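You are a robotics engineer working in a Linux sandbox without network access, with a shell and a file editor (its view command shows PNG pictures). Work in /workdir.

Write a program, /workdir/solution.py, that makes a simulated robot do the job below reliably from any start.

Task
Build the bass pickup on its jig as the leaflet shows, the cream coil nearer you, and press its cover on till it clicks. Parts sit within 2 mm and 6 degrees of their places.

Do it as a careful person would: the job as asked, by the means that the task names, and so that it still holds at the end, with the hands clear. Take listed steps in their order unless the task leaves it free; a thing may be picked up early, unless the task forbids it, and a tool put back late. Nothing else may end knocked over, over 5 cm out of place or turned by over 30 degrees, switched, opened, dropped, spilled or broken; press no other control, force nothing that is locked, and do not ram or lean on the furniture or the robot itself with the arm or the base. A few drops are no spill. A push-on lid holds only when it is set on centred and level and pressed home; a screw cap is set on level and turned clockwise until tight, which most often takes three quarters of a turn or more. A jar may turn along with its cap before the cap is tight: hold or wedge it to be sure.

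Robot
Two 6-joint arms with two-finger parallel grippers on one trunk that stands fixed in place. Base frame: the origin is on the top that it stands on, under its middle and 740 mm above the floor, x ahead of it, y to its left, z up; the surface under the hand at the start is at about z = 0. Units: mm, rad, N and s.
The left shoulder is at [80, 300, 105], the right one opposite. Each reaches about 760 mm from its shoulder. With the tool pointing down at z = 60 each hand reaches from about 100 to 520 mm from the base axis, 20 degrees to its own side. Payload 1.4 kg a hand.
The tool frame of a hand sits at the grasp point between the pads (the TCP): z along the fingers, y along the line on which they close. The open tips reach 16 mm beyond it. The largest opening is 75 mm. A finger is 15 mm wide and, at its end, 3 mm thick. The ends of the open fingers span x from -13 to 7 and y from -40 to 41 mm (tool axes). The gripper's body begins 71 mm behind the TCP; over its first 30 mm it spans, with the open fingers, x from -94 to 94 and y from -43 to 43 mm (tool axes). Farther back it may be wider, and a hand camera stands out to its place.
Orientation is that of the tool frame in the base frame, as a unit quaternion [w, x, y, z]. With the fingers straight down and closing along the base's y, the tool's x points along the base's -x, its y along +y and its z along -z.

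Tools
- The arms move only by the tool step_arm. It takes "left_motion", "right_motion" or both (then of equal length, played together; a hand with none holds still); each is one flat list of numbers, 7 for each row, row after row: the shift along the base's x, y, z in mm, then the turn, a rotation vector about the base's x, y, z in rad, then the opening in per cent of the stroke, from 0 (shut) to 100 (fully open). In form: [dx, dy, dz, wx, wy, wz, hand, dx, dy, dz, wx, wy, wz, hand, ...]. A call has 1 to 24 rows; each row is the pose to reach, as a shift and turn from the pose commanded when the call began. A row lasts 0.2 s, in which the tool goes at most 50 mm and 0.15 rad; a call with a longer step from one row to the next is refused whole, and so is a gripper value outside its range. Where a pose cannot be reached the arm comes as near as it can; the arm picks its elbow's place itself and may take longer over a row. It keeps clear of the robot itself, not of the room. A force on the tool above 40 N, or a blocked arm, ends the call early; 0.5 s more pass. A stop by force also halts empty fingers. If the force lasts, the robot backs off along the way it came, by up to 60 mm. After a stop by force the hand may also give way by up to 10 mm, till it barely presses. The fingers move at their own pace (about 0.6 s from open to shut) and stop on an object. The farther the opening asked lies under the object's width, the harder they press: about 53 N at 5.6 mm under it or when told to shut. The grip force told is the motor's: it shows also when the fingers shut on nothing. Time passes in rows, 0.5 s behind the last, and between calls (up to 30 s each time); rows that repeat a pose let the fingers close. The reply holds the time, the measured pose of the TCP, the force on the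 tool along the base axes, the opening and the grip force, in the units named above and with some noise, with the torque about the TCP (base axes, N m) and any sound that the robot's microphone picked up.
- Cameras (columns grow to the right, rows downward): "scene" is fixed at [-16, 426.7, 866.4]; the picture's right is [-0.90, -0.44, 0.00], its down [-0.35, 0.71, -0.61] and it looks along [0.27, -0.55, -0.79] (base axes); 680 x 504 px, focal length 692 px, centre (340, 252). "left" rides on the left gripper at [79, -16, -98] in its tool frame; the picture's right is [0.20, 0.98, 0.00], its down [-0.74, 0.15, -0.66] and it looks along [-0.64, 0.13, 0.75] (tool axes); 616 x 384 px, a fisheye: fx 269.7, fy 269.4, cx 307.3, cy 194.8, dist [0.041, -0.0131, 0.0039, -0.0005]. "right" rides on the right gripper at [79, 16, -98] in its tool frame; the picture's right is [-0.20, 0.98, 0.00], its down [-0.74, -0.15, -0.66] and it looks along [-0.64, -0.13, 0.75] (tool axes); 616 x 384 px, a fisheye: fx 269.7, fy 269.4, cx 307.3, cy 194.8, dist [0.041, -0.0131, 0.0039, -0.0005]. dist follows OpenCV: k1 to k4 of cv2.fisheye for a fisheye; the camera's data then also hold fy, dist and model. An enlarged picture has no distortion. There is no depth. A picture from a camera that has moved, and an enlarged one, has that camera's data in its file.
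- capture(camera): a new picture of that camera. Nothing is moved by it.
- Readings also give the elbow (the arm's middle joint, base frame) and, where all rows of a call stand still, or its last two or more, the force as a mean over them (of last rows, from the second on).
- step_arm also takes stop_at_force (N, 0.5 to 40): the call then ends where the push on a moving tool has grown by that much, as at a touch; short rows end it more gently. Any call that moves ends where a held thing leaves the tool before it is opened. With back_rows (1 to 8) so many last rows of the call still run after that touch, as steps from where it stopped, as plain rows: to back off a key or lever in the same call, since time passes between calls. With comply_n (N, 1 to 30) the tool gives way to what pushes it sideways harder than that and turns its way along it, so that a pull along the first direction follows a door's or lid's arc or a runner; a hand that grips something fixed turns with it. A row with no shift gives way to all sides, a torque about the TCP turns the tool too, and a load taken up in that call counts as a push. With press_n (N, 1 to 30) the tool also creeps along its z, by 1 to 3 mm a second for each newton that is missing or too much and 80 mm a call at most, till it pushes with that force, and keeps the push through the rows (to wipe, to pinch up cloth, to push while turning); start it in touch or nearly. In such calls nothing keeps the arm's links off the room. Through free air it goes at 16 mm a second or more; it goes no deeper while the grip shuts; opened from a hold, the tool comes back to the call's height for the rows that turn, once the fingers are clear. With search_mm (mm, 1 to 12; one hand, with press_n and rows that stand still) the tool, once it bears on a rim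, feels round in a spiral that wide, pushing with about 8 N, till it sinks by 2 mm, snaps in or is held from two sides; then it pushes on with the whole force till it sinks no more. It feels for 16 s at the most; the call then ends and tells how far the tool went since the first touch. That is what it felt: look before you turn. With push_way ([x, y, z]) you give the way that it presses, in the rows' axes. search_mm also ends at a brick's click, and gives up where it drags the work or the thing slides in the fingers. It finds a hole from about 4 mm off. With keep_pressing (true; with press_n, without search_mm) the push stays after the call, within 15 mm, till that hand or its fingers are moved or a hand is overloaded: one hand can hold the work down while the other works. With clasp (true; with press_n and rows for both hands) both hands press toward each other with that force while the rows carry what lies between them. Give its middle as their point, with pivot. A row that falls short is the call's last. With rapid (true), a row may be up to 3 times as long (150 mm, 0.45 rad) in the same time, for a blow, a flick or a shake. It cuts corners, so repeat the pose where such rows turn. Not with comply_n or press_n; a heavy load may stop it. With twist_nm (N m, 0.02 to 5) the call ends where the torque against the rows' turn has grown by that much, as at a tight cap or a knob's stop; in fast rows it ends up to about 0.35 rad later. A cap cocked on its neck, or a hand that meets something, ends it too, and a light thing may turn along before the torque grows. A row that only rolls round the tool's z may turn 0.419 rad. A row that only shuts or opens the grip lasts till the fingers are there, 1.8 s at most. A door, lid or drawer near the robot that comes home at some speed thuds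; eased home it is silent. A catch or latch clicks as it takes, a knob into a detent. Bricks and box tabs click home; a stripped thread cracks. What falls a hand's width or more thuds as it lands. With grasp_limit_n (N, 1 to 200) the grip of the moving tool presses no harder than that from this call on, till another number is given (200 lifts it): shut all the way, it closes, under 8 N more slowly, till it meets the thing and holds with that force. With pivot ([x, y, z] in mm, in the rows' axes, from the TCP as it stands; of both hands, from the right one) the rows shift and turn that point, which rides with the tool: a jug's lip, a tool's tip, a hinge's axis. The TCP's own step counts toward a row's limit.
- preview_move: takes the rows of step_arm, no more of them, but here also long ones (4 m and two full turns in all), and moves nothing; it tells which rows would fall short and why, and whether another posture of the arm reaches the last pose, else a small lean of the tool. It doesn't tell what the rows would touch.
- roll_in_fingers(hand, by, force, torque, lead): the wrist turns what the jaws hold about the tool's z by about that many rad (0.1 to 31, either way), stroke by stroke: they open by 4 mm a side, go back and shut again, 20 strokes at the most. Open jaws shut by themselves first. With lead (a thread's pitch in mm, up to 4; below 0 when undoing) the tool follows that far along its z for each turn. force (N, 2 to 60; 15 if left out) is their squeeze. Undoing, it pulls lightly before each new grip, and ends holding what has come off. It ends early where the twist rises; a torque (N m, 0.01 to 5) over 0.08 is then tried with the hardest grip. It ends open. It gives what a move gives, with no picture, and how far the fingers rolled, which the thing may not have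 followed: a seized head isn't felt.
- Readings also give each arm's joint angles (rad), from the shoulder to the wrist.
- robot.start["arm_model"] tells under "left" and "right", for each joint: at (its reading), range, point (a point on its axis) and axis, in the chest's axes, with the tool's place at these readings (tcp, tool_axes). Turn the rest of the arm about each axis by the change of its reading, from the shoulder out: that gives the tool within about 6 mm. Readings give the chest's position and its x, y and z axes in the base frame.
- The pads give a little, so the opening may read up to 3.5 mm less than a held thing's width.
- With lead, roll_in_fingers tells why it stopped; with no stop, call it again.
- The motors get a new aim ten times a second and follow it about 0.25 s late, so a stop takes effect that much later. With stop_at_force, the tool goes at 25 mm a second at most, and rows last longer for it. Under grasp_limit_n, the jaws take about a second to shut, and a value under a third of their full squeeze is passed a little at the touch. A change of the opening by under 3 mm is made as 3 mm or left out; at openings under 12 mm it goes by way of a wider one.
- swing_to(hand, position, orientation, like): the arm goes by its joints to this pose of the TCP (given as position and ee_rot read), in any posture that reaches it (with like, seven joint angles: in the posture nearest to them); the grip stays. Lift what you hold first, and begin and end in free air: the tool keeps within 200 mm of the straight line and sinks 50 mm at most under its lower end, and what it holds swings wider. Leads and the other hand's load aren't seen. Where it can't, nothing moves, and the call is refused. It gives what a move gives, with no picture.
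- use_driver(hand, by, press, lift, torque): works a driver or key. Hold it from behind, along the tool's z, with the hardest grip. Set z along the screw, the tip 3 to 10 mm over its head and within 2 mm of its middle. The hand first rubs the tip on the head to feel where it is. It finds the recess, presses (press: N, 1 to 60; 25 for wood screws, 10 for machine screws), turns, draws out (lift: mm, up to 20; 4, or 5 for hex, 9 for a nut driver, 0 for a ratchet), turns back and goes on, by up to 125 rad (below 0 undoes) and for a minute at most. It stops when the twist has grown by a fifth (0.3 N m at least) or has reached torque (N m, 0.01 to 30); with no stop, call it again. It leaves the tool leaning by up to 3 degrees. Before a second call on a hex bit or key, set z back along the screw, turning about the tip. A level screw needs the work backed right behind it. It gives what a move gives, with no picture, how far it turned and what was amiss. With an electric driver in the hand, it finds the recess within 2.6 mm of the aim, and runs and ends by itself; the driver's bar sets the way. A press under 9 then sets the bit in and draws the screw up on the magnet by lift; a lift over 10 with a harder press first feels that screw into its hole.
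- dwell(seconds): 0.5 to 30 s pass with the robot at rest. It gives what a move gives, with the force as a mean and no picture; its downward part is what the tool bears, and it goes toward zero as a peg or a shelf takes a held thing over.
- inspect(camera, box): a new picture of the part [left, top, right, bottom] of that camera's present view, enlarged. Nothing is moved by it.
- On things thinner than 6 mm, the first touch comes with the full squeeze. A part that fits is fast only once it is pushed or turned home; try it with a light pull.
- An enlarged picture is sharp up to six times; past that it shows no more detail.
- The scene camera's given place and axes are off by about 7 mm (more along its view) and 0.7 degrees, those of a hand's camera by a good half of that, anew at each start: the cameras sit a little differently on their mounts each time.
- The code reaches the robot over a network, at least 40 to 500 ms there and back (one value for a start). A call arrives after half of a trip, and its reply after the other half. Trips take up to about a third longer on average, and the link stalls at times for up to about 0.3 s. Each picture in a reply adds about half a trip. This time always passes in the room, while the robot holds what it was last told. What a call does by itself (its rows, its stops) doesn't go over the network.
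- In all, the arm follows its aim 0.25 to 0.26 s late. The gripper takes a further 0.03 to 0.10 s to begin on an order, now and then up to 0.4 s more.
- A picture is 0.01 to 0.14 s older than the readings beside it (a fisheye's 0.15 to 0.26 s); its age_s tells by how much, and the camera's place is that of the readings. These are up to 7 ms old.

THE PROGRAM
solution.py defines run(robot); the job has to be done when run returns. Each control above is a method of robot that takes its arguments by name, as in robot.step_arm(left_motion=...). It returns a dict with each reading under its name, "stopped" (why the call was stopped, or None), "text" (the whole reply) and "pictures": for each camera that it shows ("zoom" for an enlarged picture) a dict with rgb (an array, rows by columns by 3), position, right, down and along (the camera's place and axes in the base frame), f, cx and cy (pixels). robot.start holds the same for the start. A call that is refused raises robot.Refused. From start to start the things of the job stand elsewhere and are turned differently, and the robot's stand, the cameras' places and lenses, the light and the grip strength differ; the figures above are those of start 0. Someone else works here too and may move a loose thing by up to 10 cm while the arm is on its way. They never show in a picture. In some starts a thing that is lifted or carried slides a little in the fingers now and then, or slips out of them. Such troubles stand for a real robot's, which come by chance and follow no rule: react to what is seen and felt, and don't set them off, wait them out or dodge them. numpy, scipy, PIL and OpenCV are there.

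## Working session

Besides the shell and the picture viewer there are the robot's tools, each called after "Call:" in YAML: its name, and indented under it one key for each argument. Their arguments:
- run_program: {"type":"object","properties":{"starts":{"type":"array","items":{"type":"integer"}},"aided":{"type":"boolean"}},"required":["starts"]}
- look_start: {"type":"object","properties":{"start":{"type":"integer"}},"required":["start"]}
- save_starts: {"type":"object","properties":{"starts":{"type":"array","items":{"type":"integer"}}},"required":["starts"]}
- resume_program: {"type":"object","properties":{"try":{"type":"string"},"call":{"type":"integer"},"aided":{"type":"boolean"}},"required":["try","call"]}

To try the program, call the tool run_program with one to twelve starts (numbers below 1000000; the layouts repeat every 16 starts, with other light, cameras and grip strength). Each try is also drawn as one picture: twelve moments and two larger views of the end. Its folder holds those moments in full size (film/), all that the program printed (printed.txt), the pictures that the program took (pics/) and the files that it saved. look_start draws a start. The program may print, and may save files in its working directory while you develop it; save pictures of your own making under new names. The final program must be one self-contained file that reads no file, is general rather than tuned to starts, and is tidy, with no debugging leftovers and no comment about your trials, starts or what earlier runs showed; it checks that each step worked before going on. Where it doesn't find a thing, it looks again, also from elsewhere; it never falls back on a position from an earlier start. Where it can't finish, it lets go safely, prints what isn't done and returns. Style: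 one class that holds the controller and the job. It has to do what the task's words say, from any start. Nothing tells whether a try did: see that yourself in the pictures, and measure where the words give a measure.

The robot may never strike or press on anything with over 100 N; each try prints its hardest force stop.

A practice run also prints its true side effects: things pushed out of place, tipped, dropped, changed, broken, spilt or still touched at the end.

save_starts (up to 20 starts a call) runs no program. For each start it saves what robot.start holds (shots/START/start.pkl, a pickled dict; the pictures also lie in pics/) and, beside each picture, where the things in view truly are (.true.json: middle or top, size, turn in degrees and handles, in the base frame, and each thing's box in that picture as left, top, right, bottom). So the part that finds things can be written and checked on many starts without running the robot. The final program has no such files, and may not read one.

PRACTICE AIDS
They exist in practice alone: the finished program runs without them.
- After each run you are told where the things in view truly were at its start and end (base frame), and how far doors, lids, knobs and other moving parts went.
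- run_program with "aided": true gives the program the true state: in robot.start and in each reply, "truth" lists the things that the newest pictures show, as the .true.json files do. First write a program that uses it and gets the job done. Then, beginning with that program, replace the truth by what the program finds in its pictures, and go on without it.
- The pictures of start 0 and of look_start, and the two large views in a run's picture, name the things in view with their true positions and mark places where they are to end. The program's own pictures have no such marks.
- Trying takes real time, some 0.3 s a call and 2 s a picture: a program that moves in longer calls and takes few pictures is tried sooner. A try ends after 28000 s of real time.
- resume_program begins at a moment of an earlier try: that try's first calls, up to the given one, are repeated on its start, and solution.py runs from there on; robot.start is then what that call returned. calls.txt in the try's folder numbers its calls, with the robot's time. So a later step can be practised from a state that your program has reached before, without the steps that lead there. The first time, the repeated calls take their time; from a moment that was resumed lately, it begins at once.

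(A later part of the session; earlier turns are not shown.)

```bash
cd /workdir; cat dev/src/a_head.py dev/src/b_model.py; cat dev/pr.py
```

```text
"""Builds the bass pickup on its jig with the right arm, guided by the hand camera.

Lengths are in mm and poses are 4 x 4 matrices. A part's frame lies in the middle of its
underside with x along it. The hand frame has the tool's axes and lies at the fingers' end.
"""
from functools import lru_cache
from itertools import product
from types import SimpleNamespace as Record

import cv2
import numpy as np
from scipy import fft
from scipy.optimize import least_squares
from scipy.spatial.transform import Rotation

cv2.setNumThreads(1)
norm = np.linalg.norm


# ---------------------------------------------------------------------------- geometry

def expm(vector):
    return cv2.Rodrigues(np.asarray(vector, float))[0]


def logm(R):
    sine = np.array([R[2, 1] - R[1, 2], R[0, 2] - R[2, 0], R[1, 0] - R[0, 1]]) / 2
    angle = np.arctan2(norm(sine), (np.trace(R) - 1) / 2)
    if angle > 3.1:
        return cv2.Rodrigues(np.ascontiguousarray(R))[0].ravel()
    return sine / np.sinc(angle / np.pi)


def frame(R=np.eye(3), p=(0, 0, 0)):
    M = np.eye(4)
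    M[:3, :3], M[:3, 3] = R, p
    return M


def shift(x=0.0, y=0.0, z=0.0):
    return frame(p=(x, y, z))


def turn(yaw=0.0, pitch=0.0, roll=0.0):
    """A rotation about z, the new y and the new x, in degrees."""
    a = np.radians([yaw, pitch, roll])
    return frame(expm([0, 0, a[0]]) @ expm([0, a[1], 0]) @ expm([a[2], 0, 0]))


def inv(M):
    return frame(M[:3, :3].T, -M[:3, :3].T @ M[:3, 3])


def apply(M, points):
    return np.asarray(points, float) @ M[:3, :3].T + M[:3, 3]


def nudge(M, d):
    """M moved by a shift and a rotation vector in its own axes."""
    return M @ frame(expm(d[3:]), d[:3])


def offset(A, B):
    """The nudge that takes A to B."""
    D = inv(A) @ B
    return np.r_[D[:3, 3], logm(D[:3, :3])]


def squared(axes):
    """The rotation nearest to three rounded axes."""
    U, _, V = np.linalg.svd(np.array(axes, float).T)
    return U @ V


def heading(M):
    return np.degrees(np.arctan2(M[1, 0], M[0, 0]))


def lean(M):
    return np.degrees(np.arccos(np.clip(M[2, 2], -1, 1)))


def steepness(hand):
    """A cost for a hand that does not point straight down."""
    return ((180 - lean(hand)) / 16) ** 2


def same_place(A, B, slack=1):
    return norm(offset(A, B) * [1, 1, 1, 40, 40, 40]) < 6 * slack


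def spread(xy, z, tilt, yaw):
    """Standard deviations of a pose from mm and degrees."""
    return np.r_[xy, xy, z, np.radians([tilt, tilt, yaw])]


def corners(x, y, low, high):
    return np.array(list(product((-x, x), (-y, y), (low, high))), float)


# ------------------------------------------------------------------------- edge models
# A row holds a point, the edge's direction, the normal of the wall at it, and its kind:
# a TOP edge shows from everywhere above, a FOOT edge only where its wall faces the camera.

TOP, FOOT = 0, 1
POLE_PLACES = (-28.5, -9.5, 9.5, 28.5)
ROW = 11.5
SHEET = 2.1
JIG = 18


def outline(points, normals, z, kind):
    zero = np.zeros(len(points))
    return np.c_[points, zero + z, -normals[:, 1], normals[:, 0], zero, normals, zero, zero + kind]


def ring(x, y, radius, z, count, kind=TOP):
    a = (np.arange(count) + 0.5) * 2 * np.pi / count
    normals = np.c_[np.cos(a), np.sin(a)]
    return outline(normals * radius + [x, y], normals, z, kind)


def line(a, b, z, count, kind=TOP):
    along = np.subtract(b, a)
    points = a + np.outer((np.arange(count) + 0.5) / count, along)
    return outline(points, np.tile([along[1], -along[0]], (count, 1)) / norm(along), z, kind)


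def rounded(x, y, radius, z, counts, kind=TOP):
    """A rectangle with round corners; counts are for a long side, a short side and a corner."""
    arcs = ring(0, 0, radius, z, 4 * counts[2], kind) if counts[2] else np.zeros((0, 10))
    arcs[:, :2] += np.sign(arcs[:, :2]) * [x - radius, y - radius]
    rows = [arcs]
    for s in (1, -1):
        rows.append(line((s * (radius - x), -s * y), (s * (x - radius), -s * y), z, counts[0], kind))
        if counts[1]:
            rows.append(line((s * x, s * (radius - y)), (s * x, s * (y - radius)), z, counts[1], kind))
    return np.vstack(rows)


def strut(a, b, count):
    """An edge of any direction."""
    along = np.subtract(b, a)
    points = a + np.outer(np.linspace(0.1, 0.9, count), along)
    return np.c_[points, np.tile(along / norm(along), (count, 1)), np.zeros((count, 4))]


def carried(M, edges):
    R = M[:3, :3].T
    return np.c_[apply(M, edges[:, :3]), edges[:, 3:6] @ R, edges[:, 6:9] @ R, edges[:, 9]]


def jig_edges():
    screws = [ring(x, y, 3.97, JIG + 0.9, 16) for x in (-66, 66) for y in (-36, 36)]
    return np.vstack([rounded(74.75, 44.75, 4, JIG, (36, 22, 0))] + screws)


def plate_edges():
    rows = [rounded(49, 27.1, 3, SHEET, (30, 0, 2)), rounded(62, 7, 4, SHEET, (1, 0, 3))[:12]]
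    for s in (1, -1):
        for a, b, count in (((49, -24), (49, -7.5), 6), ((49, 7.5), (49, 24), 6), ((49.5, -7), (58, -7), 4),
                            ((58, 7), (49.5, 7), 4), ((62, -3), (62, 3), 3)):
            rows.append(line(s * np.array(a), s * np.array(b), SHEET, count))
    top = np.vstack(rows)
    foot = top.copy()
    foot[:, 2], foot[:, 9] = 0, FOOT
    return np.vstack([top, foot, ring(-56, 0, 2.4, SHEET, 14), ring(56, 0, 2.4, SHEET, 14)])


def coil_edges():
    rims = [rounded(44.15, 11.05, 11.05, z, (24, 0, 6), kind) for z, kind in ((13, TOP), (11.5, FOOT), (0, FOOT))]
    return np.vstack(rims + [ring(x, 0, 4.95, 13, 20) for x in POLE_PLACES]
                     + [ring(x, 0, 1.7, 13, 12) for x in (-39.15, 39.15)])


def cover_edges():
    rims = [rounded(48, 26, 4, z, (30, 16, 3), kind) for z, kind in ((22, TOP), (0, FOOT))]
    return np.vstack(rims + [ring(x, y, 5.62, 22, 16) for x in POLE_PLACES for y in (-ROW, ROW)])


def bar_edges(half_width):
    return np.vstack([rounded(34, half_width, 0.6, z, (20, 10, 0), kind) for z, kind in ((6, TOP), (0, FOOT))])


def pole_edges(eye):
    """A pole as it shows from this point of its own frame. Its mirroring shaft counts for little."""
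    bearing = np.arctan2(eye[1], eye[0])
    half = np.arccos(min(4.75 / max(norm(eye[:2]), 1e-6), 1))
    sides = [4.75 * np.array([np.cos(a), np.sin(a)]) for a in (bearing - half, bearing + half)]
    faint, clear = [strut(np.r_[side, 0], np.r_[side, 24], 12) for side in sides], []
    for face, rim, in_view in ((24, 23.05, eye[2] > 24), (0, 0.95, eye[2] < 0)):
        near = ring(0, 0, 4.75, rim, 24)
        (clear if in_view else faint).append(near[near[:, 6:8] @ eye[:2] > 0])
        if in_view:
            clear.append(ring(0, 0, 3.85, face, 24))
    faint = np.vstack(faint)
    faint[:, 6:9], faint[:, 9] = eye / norm(eye), FOOT
    return np.vstack([faint] + clear)


def finger_edges(gap):
    """The fingers' edges that the hand camera sees, in the hand frame."""
    inner, outer, knee, root, rear, heel, back = np.array([
        (5.43, -0.03, -1.96), (5.67, 2.77, -0.84), (5.93, 7.65, -29.06), (6.3, 26.72, -75.12),
        (-5.18, 0.08, -1.64), (-17.75, 0.09, -15.49), (-34.17, 1.2, -33.59)])
    fingers = []
    for side, least_gap in ((-1, 10), (1, 70)):
        rows = [strut(outer, knee, 16), strut(knee, knee + 0.75 * (root - knee), 14),
                strut(0.8 * inner + 0.2 * outer, 0.2 * inner + 0.8 * outer, 2)]
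        if gap > least_gap:
            rows += [strut(inner, rear, 6), strut(rear, heel, 8), strut(heel, back, 12)]
        rows = np.vstack(rows)
        rows[:, 1] += gap / 2
        rows[:, [1, 4]] *= side
        fingers.append(rows)
    return np.vstack(fingers)


# ------------------------------------------------------------------------------ solids
# A block is an upright box with rounded sides: its middle, its half sizes and the radius.

def block(x, y, top, radius=0.0, at=(0, 0)):
    return [*at, top / 2, x, y, top / 2, radius]


BARS = ("magnet", "spacer")


def new_thing(kind, pose):
    return Record(kind=kind, pose=pose, built=False, rating=0, misses=0, grasp=None)


def span(part, grasp):
    """How wide a part is between fingers that hold it in this way."""
    return 2 * KINDS[part.kind].blocks[0][3 + np.abs(grasp[1, :3]).argmax()]


def distances(thing, points):
    """How far each point lies outside a thing; negative inside."""
    blocks = np.array(KINDS[thing.kind].blocks)
    over = np.abs(apply(inv(thing.pose), points)[..., None, :] - blocks[:, :3]) - blocks[:, 3:6]
    flat = over[..., :2] + blocks[:, 6:]
    flat = norm(np.maximum(flat, 0), axis=-1) + np.minimum(flat.max(-1), 0) - blocks[:, 6]
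    return np.maximum(flat, over[..., 2]).min(-1)


def hidden_by(thing, eye, points):
    """Which points a thing hides from the eye, or nearly so."""
    rays = (eye - points) / norm(eye - points, axis=1, keepdims=True)
    samples = points[:, None] + rays[:, None] * np.arange(2, 80, 2.5)[:, None]
    return (distances(thing, samples + [0, 0, 0.6]) < 0.6).any(1)


# The height, the span in x and the thickness of a finger, from its end upward.
FINGER = np.array([(0, -5.5, 5.8, 2.8), (-29, -30, 6, 7.7), (-56, -60, 6.3, 19), (-70, -97, 7, 27), (-82, -97, 8, 28)])


def hand_bodies(gap):
    """Convex pieces of the hand that may show in its camera."""
    bodies = [np.array(list(product((-92, 9), (-45, 45), (-75, -100))), float)]
    for side in (-1, 1):
        cuts = [[(x, side * (gap / 2 + y), z) for x in (rear, front) for y in (0, thick)]
                for z, rear, front, thick in FINGER]
        bodies += [np.array(a + b) for a, b in zip(cuts, cuts[1:])]
    return bodies


@lru_cache
def hand_cloud(gap):
    """Points on the fingers, the gripper's body, the camera and the wrist."""
    points = []
    for z in np.r_[0:-12:-3, -12:-45:-6, -45:-71:-12.5]:
        rear, front, thick = (np.interp(-z, -FINGER[:, 0], FINGER[:, k]) for k in (1, 2, 3))
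        xs = np.linspace(rear, front, int((front - rear) / (4 - z / 8)) + 2)
        points += [(x, side * (gap / 2 + y), z) for x in xs for y in (0, thick) for side in (-1, 1)]
    points += product(np.linspace(-97, 8, 6), np.linspace(-44, 44, 5), (-78, -117))
    points += product((70, 86, 102), (0, 16, 32), (-101, -133))
    points += product((-80, -44, -8), (-36, 36), (-170, -230))
    return np.array(points)


# ------------------------------------------------------------------------------- parts
# top: the level of its upper face. grip: the level that the fingers' end goes down to.
# band: how far under and over that level they may end.
# lead: how far above its seat it meets what guides it. drop: from how high it may be let go.
# leeway: how far off its middle it may be taken. level: where its top is looked for.
# tint: bounds of its brightness, green to red, blue to green and purple to green, against the jig's wood.

DARK = ((0.12, 1.1, 1.22, 0.98), (0.95, 1.5, 1.75, 2))


def patch(xs, ys, z):
    return np.array(list(product(xs, ys, [z])), float)


def bar(half_width, count, tint):
    return Record(edges=bar_edges(half_width), blocks=[block(34, half_width, 6)], count=count, width=2 * half_width,
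                  top=6, grip=1.8, band=(0.6, 1.1), lead=2, drop=0.4, caught=0.8, proud=1, leeway=12, squeeze=35, level=21, tint=tint,
                  face=patch(range(-28, 29, 4), [0], 6))


def coil(grip, band, tint):
    return Record(edges=coil_edges(), blocks=[block(44.1, 11, 13, 11)], count=1, width=22,
                  top=13, grip=grip, band=band, lead=6, drop=4.2, caught=4.9, proud=1.2, leeway=12, squeeze=35, level=13, tint=tint,
                  face=patch(range(-36, 37, 6), (-8, 8), 13))


KINDS = {
    "plate": Record(edges=plate_edges(), count=1, width=54,
                    blocks=[block(49, 27, SHEET, 3), block(62, 7, SHEET, 4)]
                    + [block(1.5, 1.5, SHEET + 12, 1.5, at) for at in product((-39.2, 39.2), (-ROW, ROW))],
                    top=SHEET, grip=-0.8, band=(1.7, 1), lead=6, drop=3, caught=3.8, proud=1.2, leeway=8, squeeze=45, level=8,
                    tint=((0.35, 0.88, 0.3, 0), (2.5, 1.35, 1, 2)), face=patch(range(-40, 41, 8), range(-20, 21, 8), SHEET)),
    "cover": Record(edges=cover_edges(), blocks=[block(48, 26, 22, 4)], count=1, width=52,
                    top=22, grip=9, band=(2.5, 2.5), lead=21, drop=6, caught=8, leeway=12, squeeze=25, level=22, tint=DARK,
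                    face=patch(range(-40, 41, 8), (-21, 0, 21), 22)),
    "black coil": coil(5, (1.5, 2), DARK),
    "cream coil": coil(10, (0.9, 0.8), ((0.9, 1.08, 1.02, 0), (2.3, 1.42, 1.6, 2))),
    "magnet": bar(6, 1, DARK),
    "spacer": bar(2.5, 2, ((0.7, 1.05, 0.95, 0), (2, 1.35, 1.27, 2))),
    "pole": Record(blocks=[block(4.75, 4.75, 24, 4.75)], count=8, width=9.5,
                   top=24, grip=16, band=(2, 1.6), lead=19, drop=13, caught=15.5, proud=1.5, leeway=1, squeeze=30),
    "jig": Record(edges=jig_edges(), face=patch(range(-70, 71, 5), (-42, -38, 38, 42), JIG),
                  blocks=[block(75, 45, JIG, 4)] + [block(2, 2, JIG + 6, 2, (x, 0)) for x in (-56, 56)]),
    "mat": Record(edges=rounded(190, 62, 2, 8, (60, 24, 0)),
                  blocks=[block(190, 62, 8), block(62, 39, 15, 0, (128, 15))]
                  + [block(4, 21, 15, 0, (x, 34)) for x in (-148, -88)]),
    "bench": Record(blocks=[block(2000, 2000, 50)]),
    "trunk": Record(blocks=[block(66, 66, 50, 66), block(52, 52, 112, 52)]
                    + [block(38, 38, top, 38, (x, 0)) for x, top in ((-20, 150), (-50, 200), (-80, 260), (-120, 900))]),
    "shoulder": Record(blocks=[block(45, 45, 130, 30), block(36, 98, 6)]),
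}

# The leaflet's steps: a part, what it goes on and its place there. The jig's y points away from the robot.
STEPS = [("plate", "jig", shift(z=JIG)), ("magnet", "plate", shift(z=SHEET)),
         *[("spacer", "plate", shift(0, y, SHEET)) for y in (19.5, -19.5)],
         ("black coil", "plate", shift(0, ROW, SHEET + 6)), ("cream coil", "plate", shift(0, -ROW, SHEET + 6)),
         *[("pole", coil, shift(x, 0, -6)) for coil in ("black coil", "cream coil") for x in POLE_PLACES],
         ("cover", "plate", shift(z=SHEET))]


exec(open('/workdir/dev/sim.py').read())
import re
O=pickle.load(open('/workdir/runs/031_start159/probe.pkl','rb'));B={'s':[],'m':[]}
for kind,F,away,gap,t in O:
    m=re.search(r'row (\d+): ([^;]*); short by ([\d.]+) mm and ([\d.]+) rad',t)
    if not m: B[kind].append((F,away,gap,'free'));continue
    r=int(m[1])
    if r<=7 or 'body' not in m[2]: continue
    B[kind].append((shift(*away*(70-5*(r-8)+min(float(m[3]),5)))@F,away,gap,'hit'))
if __name__=='__main__':
  print({k:(len(v),sum(x[3]=='free' for x in v)) for k,v in B.items()});print(O[0][4]);
  sh=np.array([80,-300.])
  for F,away,gap,l in B['s'][:70]:
    c=hand_cloud(gap);P=apply(F,c);r=norm(P[:,:2]-sh,axis=1)
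    print(l,'r%.0f z%.0f gap%.0f'%(norm(F[:2,3]-sh),F[2,3],gap),'lean%.0f'%(180-lean(F)),'x.out %.2f'%(F[:3,0]@away),'b%.0f'%np.degrees(np.arctan2(away[1],away[0])),[int(r[(P[:,2]>=a)&(P[:,2]<b)].min(initial=999)) for a,b in((-20,20),(20,45),(45,70),(70,100),(100,130),(130,200))])
```

```bash
cd /workdir; cat dev/src/d_arm.py
```

```text
# ---------------------------------------------------------------------------- the robot

DOWN = np.diag([-1.0, 1, -1, 1])
TIP = shift(z=16)
JOINTS = [0, 1, 3, 4, 5, 6]
WIDE, CLOSE, FINGERS = [130, 0, 486, 300], [170, 45, 446, 300], [180, 80, 436, 330]
TILTS = (0, 10, 18, 25, 32, 39, 45, -10, -20, -28)
CRUISE = 56
GIVE = 0.055
ON_ITS_SIDE = 4.55

# A fading shake of the joints that frees them from their friction and play.
SHAKE = np.outer([1, -0.8, 0.6, -0.45, 0.3, -0.2, 0.1, 0], [6, -6, 6, -10, 10, 12]) / 1000

# Radius and bearing from the shoulder, yaw and outward tilt of the tool, and its height.
SURVEY = ((290, -20, -75, 10, 170), (410, 0, 0, 10, 135), (425, 22, -45, 12, 125), (440, 42, -75, 10, 135),
          (370, 40, -75, 10, 170), (370, 62, -75, 0, 120), (400, 60, 75, 10, 150), (210, 30, 0, 0, 150),
          (170, 50, 45, 0, 135), (170, 85, -75, 10, 150), (150, 120, -75, 10, 150), (210, -10, 0, 0, 150))


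def lying_grasp(tilt, along=16):
    """A grasp of a lying pole with the fingers' end on the ground, `tilt` degrees off the pole's axis."""
    return inv(shift(5.6 * np.cos(np.radians(tilt)) - 4.4, 0, along) @ turn(0, tilt) @ DOWN)


class PickupBuilder:
    """Moves the right arm, keeps a map of the bench and builds the pickup."""

    class Setback(Exception):
        """A step went wrong in a way that may allow another attempt."""

    def __init__(self, robot):
        self.robot = robot
        self.troubles = (self.Setback, robot.Refused, ValueError)
        self.reading = robot.start
        model = robot.start["arm_model"]["right"]
        chest = np.array(robot.start["chest position"])
        self.zero, self.limits = np.array(model["at"])[JOINTS], np.array(model["range"])[JOINTS]
        self.pivots = np.array(model["point"])[JOINTS] + chest
        self.axes = np.array([axis / norm(axis) for axis in np.array(model["axis"])[JOINTS]])
        self.rest = frame(squared(model["tool_axes"]), model["tcp"] + chest) @ TIP
        self.shoulder = shift(*self.pivots[0, :2])
        self.errors = np.zeros(6)
        self.opening = 75.0
        self.held = None
        self.jig = None
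        self.views = []
        self.wood = None
        self.tried = []
        self.clicked = False
        self.borders = []
        self.body = [new_thing("trunk", np.eye(4)), new_thing("shoulder", self.shoulder)]
        self.things = [new_thing("bench", shift(z=-50))] + self.body
        self.take_in(robot.start)
        self.mount = inv(self.hand) @ make_view(robot.start["pictures"]["right"]).camera

    # ------------------------------------------------------------------ kinematics

    def chain(self, q):
        """The hand's pose, and the points and directions of the joints' axes."""
        M, pivots, axes = np.eye(4), [], []
        for pivot, axis, angle in zip(self.pivots, self.axes, q - self.zero):
            pivots.append(apply(M, pivot))
            axes.append(M[:3, :3] @ axis)
            R = expm(axis * angle)
            M = M @ frame(R, pivot - R @ pivot)
        return M @ self.rest, np.array(pivots), np.array(axes)

    def pose_at(self, q):
        return self.chain(q)[0]

    def solve(self, pose, q=None):
        """The joints that bring the hand to a pose, or nearest to it."""
        if q is None:
            out = pose[:2, 3] - self.shoulder[:2, 3]
            bearing = np.arctan2(out[1], out[0])
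            yaw = (np.arctan2(-pose[0, 1], pose[1, 1]) - bearing + np.pi) % (2 * np.pi) - np.pi
            q = self.zero + np.r_[bearing * self.axes[0, 2], 0, 0, 0, 0, yaw * self.axes[5, 2]]
        for _ in range(25):
            M, pivots, axes = self.chain(q)
            miss = np.r_[pose[:3, 3] - M[:3, 3], 200 * logm(pose[:3, :3] @ M[:3, :3].T)]
            if np.abs(miss).max() < 0.002:
                break
            J = np.vstack([np.cross(axes, M[:3, 3] - pivots).T, 200 * axes.T])
            step = np.linalg.solve(J.T @ J + np.eye(6), J.T @ miss)
            q = q + step * min(1, 0.4 / np.abs(step).max())
        return q

    def within_reach(self, pose, margin=0.05):
        q = self.solve(pose)
        M, pivots, _ = self.chain(q)
        slack = norm(np.diff(pivots[1:4], axis=0), axis=1).sum() - norm(pivots[3] - pivots[1])
        room = np.ptp(self.limits, axis=1) / 2 - np.abs(q - self.errors - self.limits.mean(1))
        return norm(offset(M, pose)) < 0.01 and slack > 160 * margin and room.min() > margin and room[5] > 0.12

    def raised(self, hand, height):
        """A pose this much above another, drawn back toward the shoulder where the arm is too short."""
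        inward = self.shoulder[:2, 3] - hand[:2, 3]
        poses = (shift(*slope * height * inward / norm(inward), height) @ hand for slope in (0, 0.3, 0.6, 1))
        return next((pose for pose in poses if self.within_reach(pose, 0.02)), None)

    # ---------------------------------------------------------------------- motion

    def take_in(self, reply):
        """Works out from a reply where the joints and the hand are."""
        self.reading = reply
        w, *xyz = reply["right_ee_rot"]
        read = frame(Rotation.from_quat([*xyz, w]).as_matrix(), reply["right_position"]) @ TIP
        self.q = self.solve(read, np.array(reply["right_joint angles"])[JOINTS])
        self.hand = self.pose_at(self.q + self.errors)
        self.gap = reply["right_opening"]
        if self.held:
            self.held.pose = self.hand @ self.held.grasp

    def rows(self, start, poses):
        """Poses of the hand as the rows of a call that begins at `start`; their turn may go on past a half turn."""
        start, *poses = [pose @ inv(TIP) for pose in [start] + poses]
        rows, spin = [], np.zeros(3)
        for pose in poses:
            least = logm(pose[:3, :3] @ start[:3, :3].T)
            spin = min((least, least * (1 - 2 * np.pi / max(norm(least), 1))), key=lambda other: norm(other - spin))
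            rows += [*pose[:3, 3] - start[:3, 3], *spin, self.opening / 0.75]
        return np.array(rows).tolist()

    def play(self, poses, **options):
        """Runs through poses as the arm reads them; tells whether nothing stopped it."""
        poses = [self.pose_at(self.q)] + poses
        for k in range(0, len(poses) - 1, 24):
            self.take_in(self.robot.step_arm(right_motion=self.rows(poses[k], poses[k + 1:k + 25]), **options))
            self.clicked |= any(sound in self.reading["text"] for sound in ("snap", "click"))
            self.odd(options)  #D
            self.check_grip()
            if self.reading["stopped"] or "out of reach" in self.reading["text"]:
                return False
        return True

    def check_grip(self):
        part = self.held
        if part and (self.gap < span(part, part.grasp) - 4.2 or "left the tool" in self.reading["text"]):
            self.held = None
            self.forget(part)
            raise self.Setback(f"the {part.kind} slipped out of the fingers")

    def as_read(self, pose):
        return self.solve(pose) - self.errors

    def glide(self, pose, pace=25, shake=False, **options):
        """Moves the hand along a straight line, `pace` mm to a row."""
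        q = self.as_read(pose)
        start = self.pose_at(self.q)
        way = offset(start, self.pose_at(q))
        count = int(max(norm(way[:3]) / pace, norm(way[3:]) / 0.1)) + 1
        poses = [nudge(start, way * k / count) for k in range(1, count + 1)]
        if shake:
            poses += [self.pose_at(q + row) for row in SHAKE]
        return self.play(poses + poses[-1:], **options)

    def bear_down(self, force, moves=(np.eye(4),) * 8):
        """Pushes down while the hand runs through these moves in its own frame."""
        start = self.hand
        self.play([self.pose_at(self.as_read(start @ move)) for move in moves], press_n=force, push_way=[0, 0, -1])

    def touch_down(self, force=3):
        """Lets the hand sink till it bears on something; gives the level at which it just touches."""
        for _ in range(5):
            before = self.hand[2, 3]
            self.bear_down(force)
            if abs(self.hand[2, 3] - before) < 0.3:
                break
        self.note("  touch", _, self.hand[2, 3], self.reading["right_wrist_force"])  #D
        return self.hand[2, 3] + GIVE * self.reading["right_wrist_force"][2]

    def swing(self, *stations):
        """Moves through joint readings, all joints together."""
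        poses = []
        for a, b in zip((self.q,) + stations, stations):
            fine = [self.pose_at(q) for q in np.linspace(a, b, 13)]
            ways = [offset(A, B) for A, B in zip(fine, fine[1:])]
            count = int(12 * max(max(norm(way[:3]) / 38, norm(way[3:]) / 0.13) for way in ways)) + 1
            poses += [self.pose_at(q) for q in np.linspace(a, b, count + 1)[1:]]
        return self.play(poses + poses[-1:])

    def rise(self):
        """Lifts the hand, and what it holds, above everything on the bench."""
        missing = CRUISE - apply(self.hand, self.cloud())[:, 2].min()
        if missing > 4:
            heights = [h for h in np.linspace(missing, 0, 6)[:-1] if self.within_reach(shift(z=h) @ self.hand, 0.015)]
            height = max(heights, default=missing / 5)
            self.glide(shift(z=height) @ self.hand, 14)
            rest = self.raised(self.hand, missing - height) if missing - height > 4 else None
            if rest is not None:
                self.glide(rest, 14)

    def sweep(self, stations):
        """Joint readings along a way from the present ones, and the hand's points at each."""
        path = np.vstack([np.linspace(a, b, 8)[1:] for a, b in zip((self.q,) + stations, stations)])
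        cloud = self.cloud()[::3]
        return path, np.array([apply(self.pose_at(q + self.errors), cloud) for q in path])

    def tucked(self, q):
        """These readings with the hand drawn in to the shoulder, where it passes the trunk at any bearing."""
        return np.r_[q[0], self.solve(self.shoulder @ shift(135, 0, 90) @ DOWN)[1:5], q[5]]

    def ways(self, pose):
        """Ways for the joints to a pose: those that keep clearest of things, and one past the shoulder."""
        goal, groups, ways = self.as_read(pose), np.array([0, 1, 1, 1, 1, 2]), []
        higher = [self.raised(end, 70) for end in (self.hand, pose)]
        ends = [(self.q, goal, 0)]
        if all(end is not None for end in higher):
            ends.append((*map(self.as_read, higher), 8))
        for (a, b, detour), first in product(ends, list(product((False, True), repeat=3))[:-1]):
            stations = (self.q, a, np.where(np.array(first)[groups], b, a), b, goal)
            stations = tuple(q for before, q in zip(stations, stations[1:]) if norm(q - before) > 0) or (goal,)
            points = self.sweep(stations)[1]
            lack = np.maximum(15 - np.minimum(self.clearance(points, self.held), self.headroom(points)).min(1), 0)
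            ways.append((lack.max() + lack.mean() + detour + 4 * any(first), stations))
        ways = [stations for _, stations in sorted(ways, key=lambda way: way[0])]
        return ways[:2] + [(self.tucked(self.q), self.tucked(goal), goal)]

    def near_body(self, path):
        points = np.array([apply(self.pose_at(q + self.errors), hand_cloud(75)) for q in path])
        return min(distances(thing, points).min() for thing in self.body) < 35

    def permits(self, stations):
        """Whether the robot would go this way; it is asked where the hand comes near its body."""
        path = self.sweep(stations)[0]
        if not self.near_body(path):
            return True
        rows = self.rows(self.pose_at(self.q), [self.pose_at(q) for q in path[::-1][::len(path) // 24 + 1][::-1]])
        verdict = self.robot.preview_move(right_motion=rows)["text"]
        self.note("preview", verdict[:170])  #D
        return "short" not in verdict

    def route(self, pose, onward=()):
        """A way to a pose that the robot permits, and from there on through further readings; or None."""
        return next((way for way in self.ways(pose) if self.permits(way + onward)), None)

    def travel(self, pose):
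        """Goes to a pose in free air."""
        self.rise()
        for _ in range(2):
            way = self.route(pose)
            if way is None:
                self.swing(self.tucked(self.q))
            elif self.swing(*way) or norm(self.hand[:3, 3] - pose[:3, 3]) < 20:
                return
        raise self.Setback("the hand did not get where it was sent")

    def set_opening(self, width, **options):
        self.opening = float(np.clip(width, 0, 75))
        self.play([self.pose_at(self.q)] * 2, **options)

    def park_left_arm(self):
        way = np.r_[np.subtract([280, 430, 150], self.reading["left_position"]), 0, 0, 0.5]
        rows = [np.r_[way * k / 6, 100] for k in range(1, 7)]
        self.take_in(self.robot.step_arm(left_motion=np.concatenate(rows).tolist()))

    # --------------------------------------------------------------------- the map

    def cloud(self):
        """Points of the hand and of what it holds."""
        points = hand_cloud(self.gap)
        if self.held:
            x, y, z = KINDS[self.held.kind].blocks[0][3:6]
            points = np.vstack([np.repeat(apply(self.held.grasp, corners(x, y, 0, 2 * z)), 3, axis=0), points])
        return points

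    def clearance(self, points, but=None):
        """How far each point lies from the nearest thing other than `but`."""
        return np.min([distances(thing, points) for thing in self.things if thing is not but], axis=0)

    def inland(self, points, ahead=0, beside=0):
        """How far points lie inside the bench's borders, with some room added beyond each."""
        rooms = [distance - points @ normal + (ahead if normal[0] > 0.7 else beside) for normal, distance in self.borders]
        return np.min(rooms + [np.full(points.shape[:-1], 1000)], axis=0)

    def headroom(self, points):
        """How far points lie from what may stand beyond the borders: a leaning leaflet ahead, bottles at the side."""
        z = points[..., 2]
        return self.inland(points, 0.6 * z, 33 + 3 * np.maximum(z - 95, 0))

    def parts(self, kind, built=False):
        return [thing for thing in self.things if thing.kind == kind and thing.built == built]

    def forget(self, part):
        self.things = [thing for thing in self.things if thing is not part]
```

```bash
cd /workdir; cat dev/src/h_hand.py
```

```text
    # -------------------------------------------------------------------- handling

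    def approach(self, part, seat, grasps):
        """Brings the open hand over a part; gives the hand's pose for the grasp in the part's frame."""
        for _ in range(3):
            self.rise()
            pick = self.plan_pick(part, seat, grasps)
            grip, over, self.opening = inv(pick.grasp), pick.over, pick.gap
            self.tried.append(pick.hand)
            upright = self.raised(shift(*pick.hand[:3, 3]) @ turn(heading(over @ DOWN)) @ DOWN, CRUISE)
            self.travel(upright if lean(part.pose) > 45 and upright is not None and self.route(upright) else over)
            if self.track(part, self.look(), rough=True):
                if norm(offset(self.hand, over)[3:]) > 0.2:
                    self.travel(over)
                return grip
            self.tried.pop()
        raise self.Setback(f"the {part.kind} does not stay in one place")

    def feel_top(self, part, grip):
        """Touches a part with the shut fingers, corrects its distance and tells how much higher it lay."""
        top = apply(part.pose, (0, 0, KINDS[part.kind].top))
        sight = (self.hand @ self.mount)[:3, 3] - top
        R = (part.pose @ grip)[:3, :3]
        hand = frame(R, top - R @ [np.clip(-60 * R[2, 0], -5.6, 5.6), 0, 0.2])
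        opening, self.opening = self.opening, 0
        self.glide(shift(z=4) @ hand, 2.5)
        higher = self.touch_down(2) - hand[2, 3]
        self.note("felt", higher, self.reading["right_wrist_force"])  #D
        self.glide(shift(z=7) @ self.hand, 4)
        self.set_opening(opening)
        if higher > 4.5 or top[2] + higher < KINDS[part.kind].top - 6:
            self.forget(part)
            raise self.Setback(f"the {part.kind} was not felt where it was seen")
        part.pose = shift(*sight * higher / sight[2]) @ part.pose
        return higher

    def reach_down(self, part, hand):
        """Lowers the open fingers beside a part; the joints stick and slip, so it may take several goes."""
        under, over = KINDS[part.kind].band
        self.glide(shift(z=6) @ hand, 6, stop_at_force=9)
        for _ in range(7):
            self.glide(hand, 4, stop_at_force=9)
            miss = self.hand[:3, 3] - hand[:3, 3]
            self.note("down", miss, self.reading["right_wrist_force"])  #D
            if norm(miss[:2]) < 2 and -under < miss[2] < over or miss[2] > 6:
                break
            if miss[2] > 0 and self.reading["right_wrist_force"][2] > 6:
                break
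        if miss[2] > over + 1.2:
            raise self.Setback(f"the fingers did not get down beside the {part.kind}")

    def pick(self, part, seat, grasps=None):
        """Takes hold of a part, with one of the given grasps or with one that suits its seat."""
        kind = KINDS[part.kind]
        grip = self.approach(part, seat, grasps)
        self.glide(shift(z=min(kind.top - kind.grip, 8) + 7) @ part.pose @ grip, 15)
        if lean(part.pose) > 45:
            self.reach_down(part, shift(z=2) @ part.pose @ grip)
            self.touch_down(2)
            self.note("bench", self.hand[2, 3] - (part.pose @ grip)[2, 3])  #D
            part.pose = shift(z=self.hand[2, 3] + 0.35 - (part.pose @ grip)[2, 3]) @ part.pose
        else:
            view = self.look(CLOSE)
            if not self.track(part, view, rough=False):
                raise self.Setback(f"the {part.kind} has moved")
            if kind.top - kind.grip < 5 and abs(self.feel_top(part, grip)) > 2.5:
                part.pose = self.track_part(view, part, rough=False, felt=True).pose
            self.reach_down(part, part.pose @ grip)
        self.close_on(part, span(part, inv(grip)))

    def close_on(self, part, width):
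        """Shuts the fingers, which centre a part and square it up between them."""
        kind = KINDS[part.kind]
        self.set_opening(0, grasp_limit_n=kind.squeeze)
        self.note("grip", self.gap, self.reading["right_grip_force"])  #D
        if not width - 3.8 < self.gap < width + 0.7:
            self.set_opening(width + 12)
            self.forget(part)
            raise self.Setback(f"the fingers did not close on the {part.kind}")
        part.grasp = seen = inv(self.hand) @ part.pose
        if width == kind.width:
            middle = apply(seen, (0, 0, kind.grip))
            pitch = np.degrees(np.arctan2(-seen[0, 2], -seen[2, 2]))
            part.grasp = shift(middle[0], 0, middle[2]) @ DOWN @ turn(0, pitch) @ shift(z=-kind.grip)
        self.note("grasp", offset(part.grasp, seen) * [1, 1, 1, 57, 57, 57])  #D
        self.held, part.home = part, self.hand
        self.take_in(self.reading)

    def aim(self, host, local):
        """From a new picture, the pose that the held part has to reach."""
        view = self.look(WIDE if host is self.jig else CLOSE)
        self.sight_held(view)
        drift = self.sight_build(view)
        if host is self.jig:
            return drift @ host.pose @ local
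        view.camera = inv(drift) @ view.camera
        return drift @ self.fit(view, host, spread(0.25, 0.05, 0.05, 0.25), 2).pose @ local

    def line_up(self, host, local):
        """Brings the held part to just over its seat, and gives that seat."""
        part, kind = self.held, KINDS[self.held.kind]
        ends = corners(*kind.blocks[0][3:5], 0, 0)
        for look in range(4):
            seat = self.aim(host, local)
            above = part.pose[2, 3] - seat[2, 3]
            miss = np.abs(apply(shift(z=-above) @ part.pose, ends) - apply(seat, ends)).max()
            self.note("aim", offset(seat, part.pose) * [1, 1, 1, 57, 57, 57], miss)  #D
            if look == 3 or miss < 0.5 * look + (0.9 if part.kind == "pole" else 0.4) and above < kind.lead + 7:
                return seat
            self.glide(shift(z=kind.lead + 4.5) @ seat @ inv(part.grasp), 12, shake=True)

    def feel_jig(self, hand, point):
        """Gives the level at which the hand truly has a pose over the jig, where it bears with `point`.

        It is felt on the free strip of the jig's top, which the arm's errors shift alike.
        """
        x, y, _ = apply(inv(self.jig.pose), point)
        way = apply(self.jig.pose, (x, np.copysign(39, y), JIG)) - point
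        start = self.hand
        self.glide(shift(*way[:2]) @ start)
        self.glide(shift(*way) @ shift(z=6) @ hand, 12, shake=True)
        level = self.touch_down() - way[2]
        self.note("jig", level - hand[2, 3])  #D
        self.glide(shift(*way[:2]) @ start, 12)
        self.glide(start)
        return level

    def stands_at(self, level):
        """Corrects how the held part hangs in the fingers, knowing the level that it stands on."""
        part, kind = self.held, KINDS[self.held.kind]
        sight = (self.hand @ self.mount)[:3, 3] - apply(part.pose, (-kind.blocks[0][3], 0, kind.top))
        self.note("stands", level - part.pose[2, 3])  #D
        part.pose = shift(*sight * (level - part.pose[2, 3]) / sight[2]) @ part.pose
        part.grasp = inv(self.hand) @ part.pose

    def wiggle(self, host, local, radius, caught):
        """Circles and twists the held part under a light push till it drops in; gives its height over the seat."""
        part, kind = self.held, KINDS[self.held.kind]
        seat = self.line_up(host, local)
        self.glide(shift(z=kind.lead + 1) @ seat @ inv(part.grasp), 2.5)
        if part.kind == "pole":
            self.play([self.pose_at(self.q)] * 2, press_n=4, search_mm=2 + radius, push_way=[0, 0, -1])
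        else:
            flat, k = frame(self.hand[:3, :3].T), np.arange(24)
            sizes = radius * np.clip(np.minimum(k - 1, 11 - k / 2) / 4, 0, 1)
            circle = np.c_[np.cos(k), np.sin(k), np.sin(1.6 * k) / 2] * sizes[:, None]
            self.bear_down(2 + radius / 3, [flat @ shift(x, y) @ turn(yaw) @ inv(flat) for x, y, yaw in circle])
        self.note("at", offset(seat, part.pose) * [1, 1, 1, 57, 57, 57], self.reading["right_wrist_force"])  #D
        height = part.pose[2, 3] - seat[2, 3]
        if part.kind == "pole" and caught < height < kind.lead + 4:
            self.stands_at(seat[2, 3] + kind.lead)
        return height

    def tip_in(self, host, local, radius):
        """Feeds one end of a held bar into its bracket, then lowers the other while it sways."""
        part = self.held

        def posture(along, across, yaw, tip):
            return shift(along - 34, across) @ turn(yaw, -tip) @ shift(34)

        entry, moves = posture(3.5, 0, 0, 3.5), []
        self.line_up(host, local @ entry)
        self.touch_down(2.5)
        for k in range(72):
            sway = np.sin(k * np.pi / 4)
            moves.append(posture(np.interp(k, (0, 20, 62, 69), (3.5, -4, -3, 0)),
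                                 sway * (2.5 + 0.6 * radius) * np.interp(k, (26, 33), (1, 0)),
                                 sway * (0.5 + radius) * np.interp(k, (30, 34, 60, 69), (0, 1, 1, 0)),
                                 np.interp(k, (28, 34, 62), (3.5, 2, 0))))
        self.bear_down(2, [part.grasp @ inv(entry) @ move @ inv(part.grasp) for move in moves])

    def insert(self, part, host, local, caught):
        """Works the held part into its seat till it is less than `caught` above it."""
        for radius in (2, 2.5, 3.5, 2.5):
            if part.kind in BARS:
                seat = host.pose @ local
                floor = self.feel_jig(seat @ inv(part.grasp), seat[:3, 3])
                self.tip_in(host, local, radius)
                height = self.touch_down() - floor
            else:
                height = self.wiggle(host, local, radius, caught)
            self.note("HEIGHT", height, caught, self.reading["right_wrist_force"])  #D
            if height < caught:
                return
            self.glide(shift(z=18 if part.kind in BARS else 6) @ self.hand, 5)
        raise self.Setback(f"the {part.kind} does not go into its seat")

    def place(self, part, host, local):
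        """Carries the held part to its seat and lets it go there; one that slips over its seat may be in it."""
        kind = KINDS[part.kind]
        self.rise()
        self.sight_held(self.look(CLOSE))
        plan = self.plan_release(part, part.grasp, host.pose @ local)
        if not plan:
            raise self.Setback(f"the {part.kind} cannot be brought to its seat as it is held")
        _, hand, pose, lift = plan
        self.travel(shift(z=max(kind.lead + 12, CRUISE - pose[2, 3])) @ hand)
        try:
            self.insert(part, host, inv(host.pose) @ pose, min(kind.caught, lift + 5) if part.kind == "pole" else kind.caught)
        except self.Setback as setback:
            if self.held or norm(self.hand[:2, 3] - hand[:2, 3]) > 10:
                raise
            self.note("SETBACK at seat", setback)  #D
            self.things.append(part)
        self.let_go(part)

    def let_go(self, part):
        self.held = None
        self.set_opening(max(span(part, part.grasp) + 6, 12.5))
        self.glide(shift(z=22) @ self.hand, 6)

    def put_down(self, hand):
        """Lowers the held part toward this pose of the hand till it rests, and lets it go."""
        over = self.raised(hand, max(CRUISE - hand[2, 3], 20))
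        self.travel(shift(z=20) @ hand if over is None else over)
        self.glide(shift(z=6) @ hand, 10, stop_at_force=9)
        self.touch_down(2)
        self.let_go(self.held)

    def set_aside(self, part, attitude, grasps):
        """Sets the held part down where there is room for these grasps."""
        spot = self.free_spot(part, attitude, [part.grasp] + grasps)
        self.note("aside", spot[:3, 3], heading(spot))  #D
        self.put_down(spot @ inv(part.grasp))
        part.pose = spot

    def make_room(self, pole, seat, anyway):
        """Moves a lying pole into the open, by its sides or its ends, unless it can be set upright from where it is."""
        pick = next(self.ranked_picks(pole, seat), None)
        if pick is None or pick.cost > 36 or anyway:
            sides = lying_grasp(90, 12)
            self.pick(pole, None, [(sides, 0), (turn(90) @ sides, 2), (shift(3) @ turn(90) @ sides, 3)])
            self.set_aside(pole, shift(z=4.75) @ turn(0, -90) @ shift(z=-12), [lying_grasp(55)])

    def turn_over(self, spacer):
        """Rolls a held spacer that lies on its side a quarter turn, holding it by its ends."""
        first, last = (inv(shift(0, -1, 3.6) @ turn(90, -tilt) @ DOWN) for tilt in (-30, 42))
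        self.set_aside(spacer, np.eye(4), [first, last])
        self.pick(spacer, None, [(first, 0)])
        spot = spacer.pose
        self.put_down(spot @ inv(last))
        spacer.pose = spot

    def press(self, part, seat, force, spots):
        """Pushes with the shut fingers on spots along a part; gives its height over the seat as felt then."""
        top = apply(seat, (0, 0, KINDS[part.kind].top))
        above = max(part.pose[2, 3] - seat[2, 3], 0)
        options = [(tilt, shift(*top) @ turn(heading(self.jig.pose) + yaw, -tilt) @ DOWN)
                   for yaw in (180, 0) for tilt in (0, 10)]
        plan = self.best_reachable(options, 20)
        if not plan:
            raise self.Setback(f"the {part.kind} cannot be reached to press it")
        self.set_opening(0)
        self.travel(shift(z=above + 20) @ plan[1])
        heights = []
        for x in spots:
            aside = shift(*x * seat[:3, 0])
            hand = aside @ plan[1]
            self.glide(shift(z=above + 20) @ hand)
            level = self.feel_jig(hand, apply(aside, top))
            self.glide(shift(z=above + 6) @ hand, 8, shake=True)
            self.touch_down()
            self.bear_down(force, [np.eye(4)] * 12)
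            self.note("press", force, offset(hand, self.hand)[:3], self.reading["right_wrist_force"])  #D
            heights.append(self.touch_down() - level)
            self.note("FELT", heights[-1])  #D
            self.glide(shift(z=20) @ self.hand, 8)
        return max(heights)

    def snap_on(self, cover, seat):
        """Presses the cover in its middle, and then toward its ends, till it clicks."""
        for spot in (0, -19, 19, 0):
            if not self.clicked:
                self.press(cover, seat, 30, [spot])

    def seat_views(self, part, seat):
        """Pictures of a part that was let go, from where the hand is and, unless it is a pole, from its side."""
        views = [self.look(CLOSE)]
        if part.kind != "pole":
            over = shift(*seat[:2, 3], max(self.hand[2, 3], CRUISE))
            sides = [over @ turn(heading(seat) + yaw) @ DOWN for yaw in (90, -90, 60, -60, 120, -120)]
            side = next((side for side in sides if self.within_reach(side) and self.route(side)), None)
            if side is not None:
                self.travel(side)
                views.append(self.look(CLOSE))
        for view in views:
            view.camera = inv(self.sight_build(view)) @ view.camera
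        return views

    def seat_error(self, part, seat):
        """Looks at a part that was let go: how well it shows, and how far it is beside and over its seat."""
        views, fits = self.seat_views(part, seat), []
        for x, z in product((0, -2, 2) if part.kind in BARS else (0,), np.linspace(0, min(KINDS[part.kind].lead, 12), 4)):
            part.pose = seat @ shift(x, 0, z)
            if part.kind == "pole":
                fit = self.fit(views[0], part, spread(0.25, 2, 0.3, 0.1), 4)
                part.pose, shares = fit.pose, [fit.share]
            else:
                self.locate(part, views, spread(1.5, 1.5, 1, 1.5), 4, 0.2)
                self.locate(part, views, spread(1, 1, 1, 1), 3, 0.2)
                shares = self.locate(part, views, spread(0.15, 0.15, 0.2, 0.15), 2, 0.2)
            fits.append((np.mean(shares or [0]) - 0.004 * z, part.pose))
        share, part.pose = max(fits, key=lambda fit: fit[0])
        ends = corners(*KINDS[part.kind].blocks[0][3:5], 0, 0)
        miss = np.abs(apply(inv(seat) @ part.pose, ends) - ends)
        self.note("SEAT", offset(seat, part.pose) * [1, 1, 1, 57, 57, 57], miss[:, :2].max(), miss[:, 2].max(), [f[0] for f in fits])  #D
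        return share, miss[:, :2].max(), miss[:, 2].max()

    # --------------------------------------------------------------------- the job

    def settle(self, part, seat):
        """Makes sure that a part that was let go is home; where the picture leaves doubt, a push tells."""
        share, across, height = self.seat_error(part, seat)
        if share < 0.6 and part.kind != "pole":
            self.forget(part)
            raise self.Setback(f"the {part.kind} does not show in its seat")
        if across > 2.5:
            home = False
        elif part.kind == "cover":
            self.snap_on(part, seat)
            home = self.clicked
        elif share < 0.6 or across > 1.1 or height > 1.3:
            height = self.press(part, seat, 8, (-27, 27) if part.kind in BARS else (0,))
            if height < -1.8:
                self.forget(part)
                raise self.Setback(f"the {part.kind} is not felt in its seat")
            home = height < KINDS[part.kind].proud
            if part.kind == "pole":
                part.pose = shift(z=height) @ seat
        else:
            home = True
        if not home:
            part.rating, part.misses = np.inf, 0
            raise self.Setback(f"the {part.kind} is not home")
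        if across < 1.1 and part.kind != "pole":
            seat = shift(*part.pose[:2, 3], seat[2, 3]) @ turn(heading(part.pose))
        part.pose, part.built = seat, True

    def build(self, kind, host, local):
        """Takes a part of this kind to its place on the host, trying again after setbacks."""
        self.tried, self.clicked, seat = [], False, host.pose @ local
        for attempt in range(12):
            try:
                if self.held:
                    self.put_down(self.held.home)
                part = self.choose(kind)
                self.note("==", kind, part.pose[:3, 3], lean(part.pose), self.reading["t"])  #D
                part.misses += 1
                if lean(part.pose) > 45:
                    self.make_room(part, seat, attempt % 3 == 2)
                self.pick(part, seat)
                if kind == "spacer" and self.gap > ON_ITS_SIDE:
                    self.turn_over(part)
                    self.pick(part, seat)
                self.place(part, host, local)
                return self.settle(part, seat)
            except self.troubles as setback:
                print(f"Trying again: {setback}.")
                self.note("SETBACK", setback, traceback.format_exc()[-500:] * (not isinstance(setback, self.Setback)))  #D
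        raise self.Setback(f"the {kind} could not be put in its place")

    def prepare(self):
        """Finds the jig, calibrates the arm on it and maps the parts."""
        self.park_left_arm()
        for aside in (0, 12, -8):
            try:
                self.survey(aside)
                self.find_jig()
                self.calibrate()
                return self.find_parts()
            except self.troubles as setback:
                print(f"Looking again: {setback}.")
                self.note("SETBACK", setback, traceback.format_exc()[-500:] * (not isinstance(setback, self.Setback)))  #D
        raise self.Setback("the bench could not be surveyed")

    def withdraw(self):
        """Sets down what the hand still holds and takes the hand clear of the work."""
        if self.held:
            self.put_down(self.held.home)
        self.rise()
        self.glide(shift(z=30) @ self.hand)

    def run(self):
        steps = list(STEPS)
        try:
            self.prepare()
            while steps:
                kind, host, local = steps[0]
                self.build(kind, self.parts(host, built=True)[0], local)
                steps.pop(0)
            print("The pickup is built and its cover has clicked home.")
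        except Exception as setback:
            self.note("STOP", traceback.format_exc()[-500:])  #D
            print(f"Stopped: {setback}. Not fitted: {', '.join(kind for kind, _, _ in steps)}.")
        try:
            self.withdraw()
        except self.troubles as setback:
            print(f"The hand is not clear of the work: {setback}.")
```

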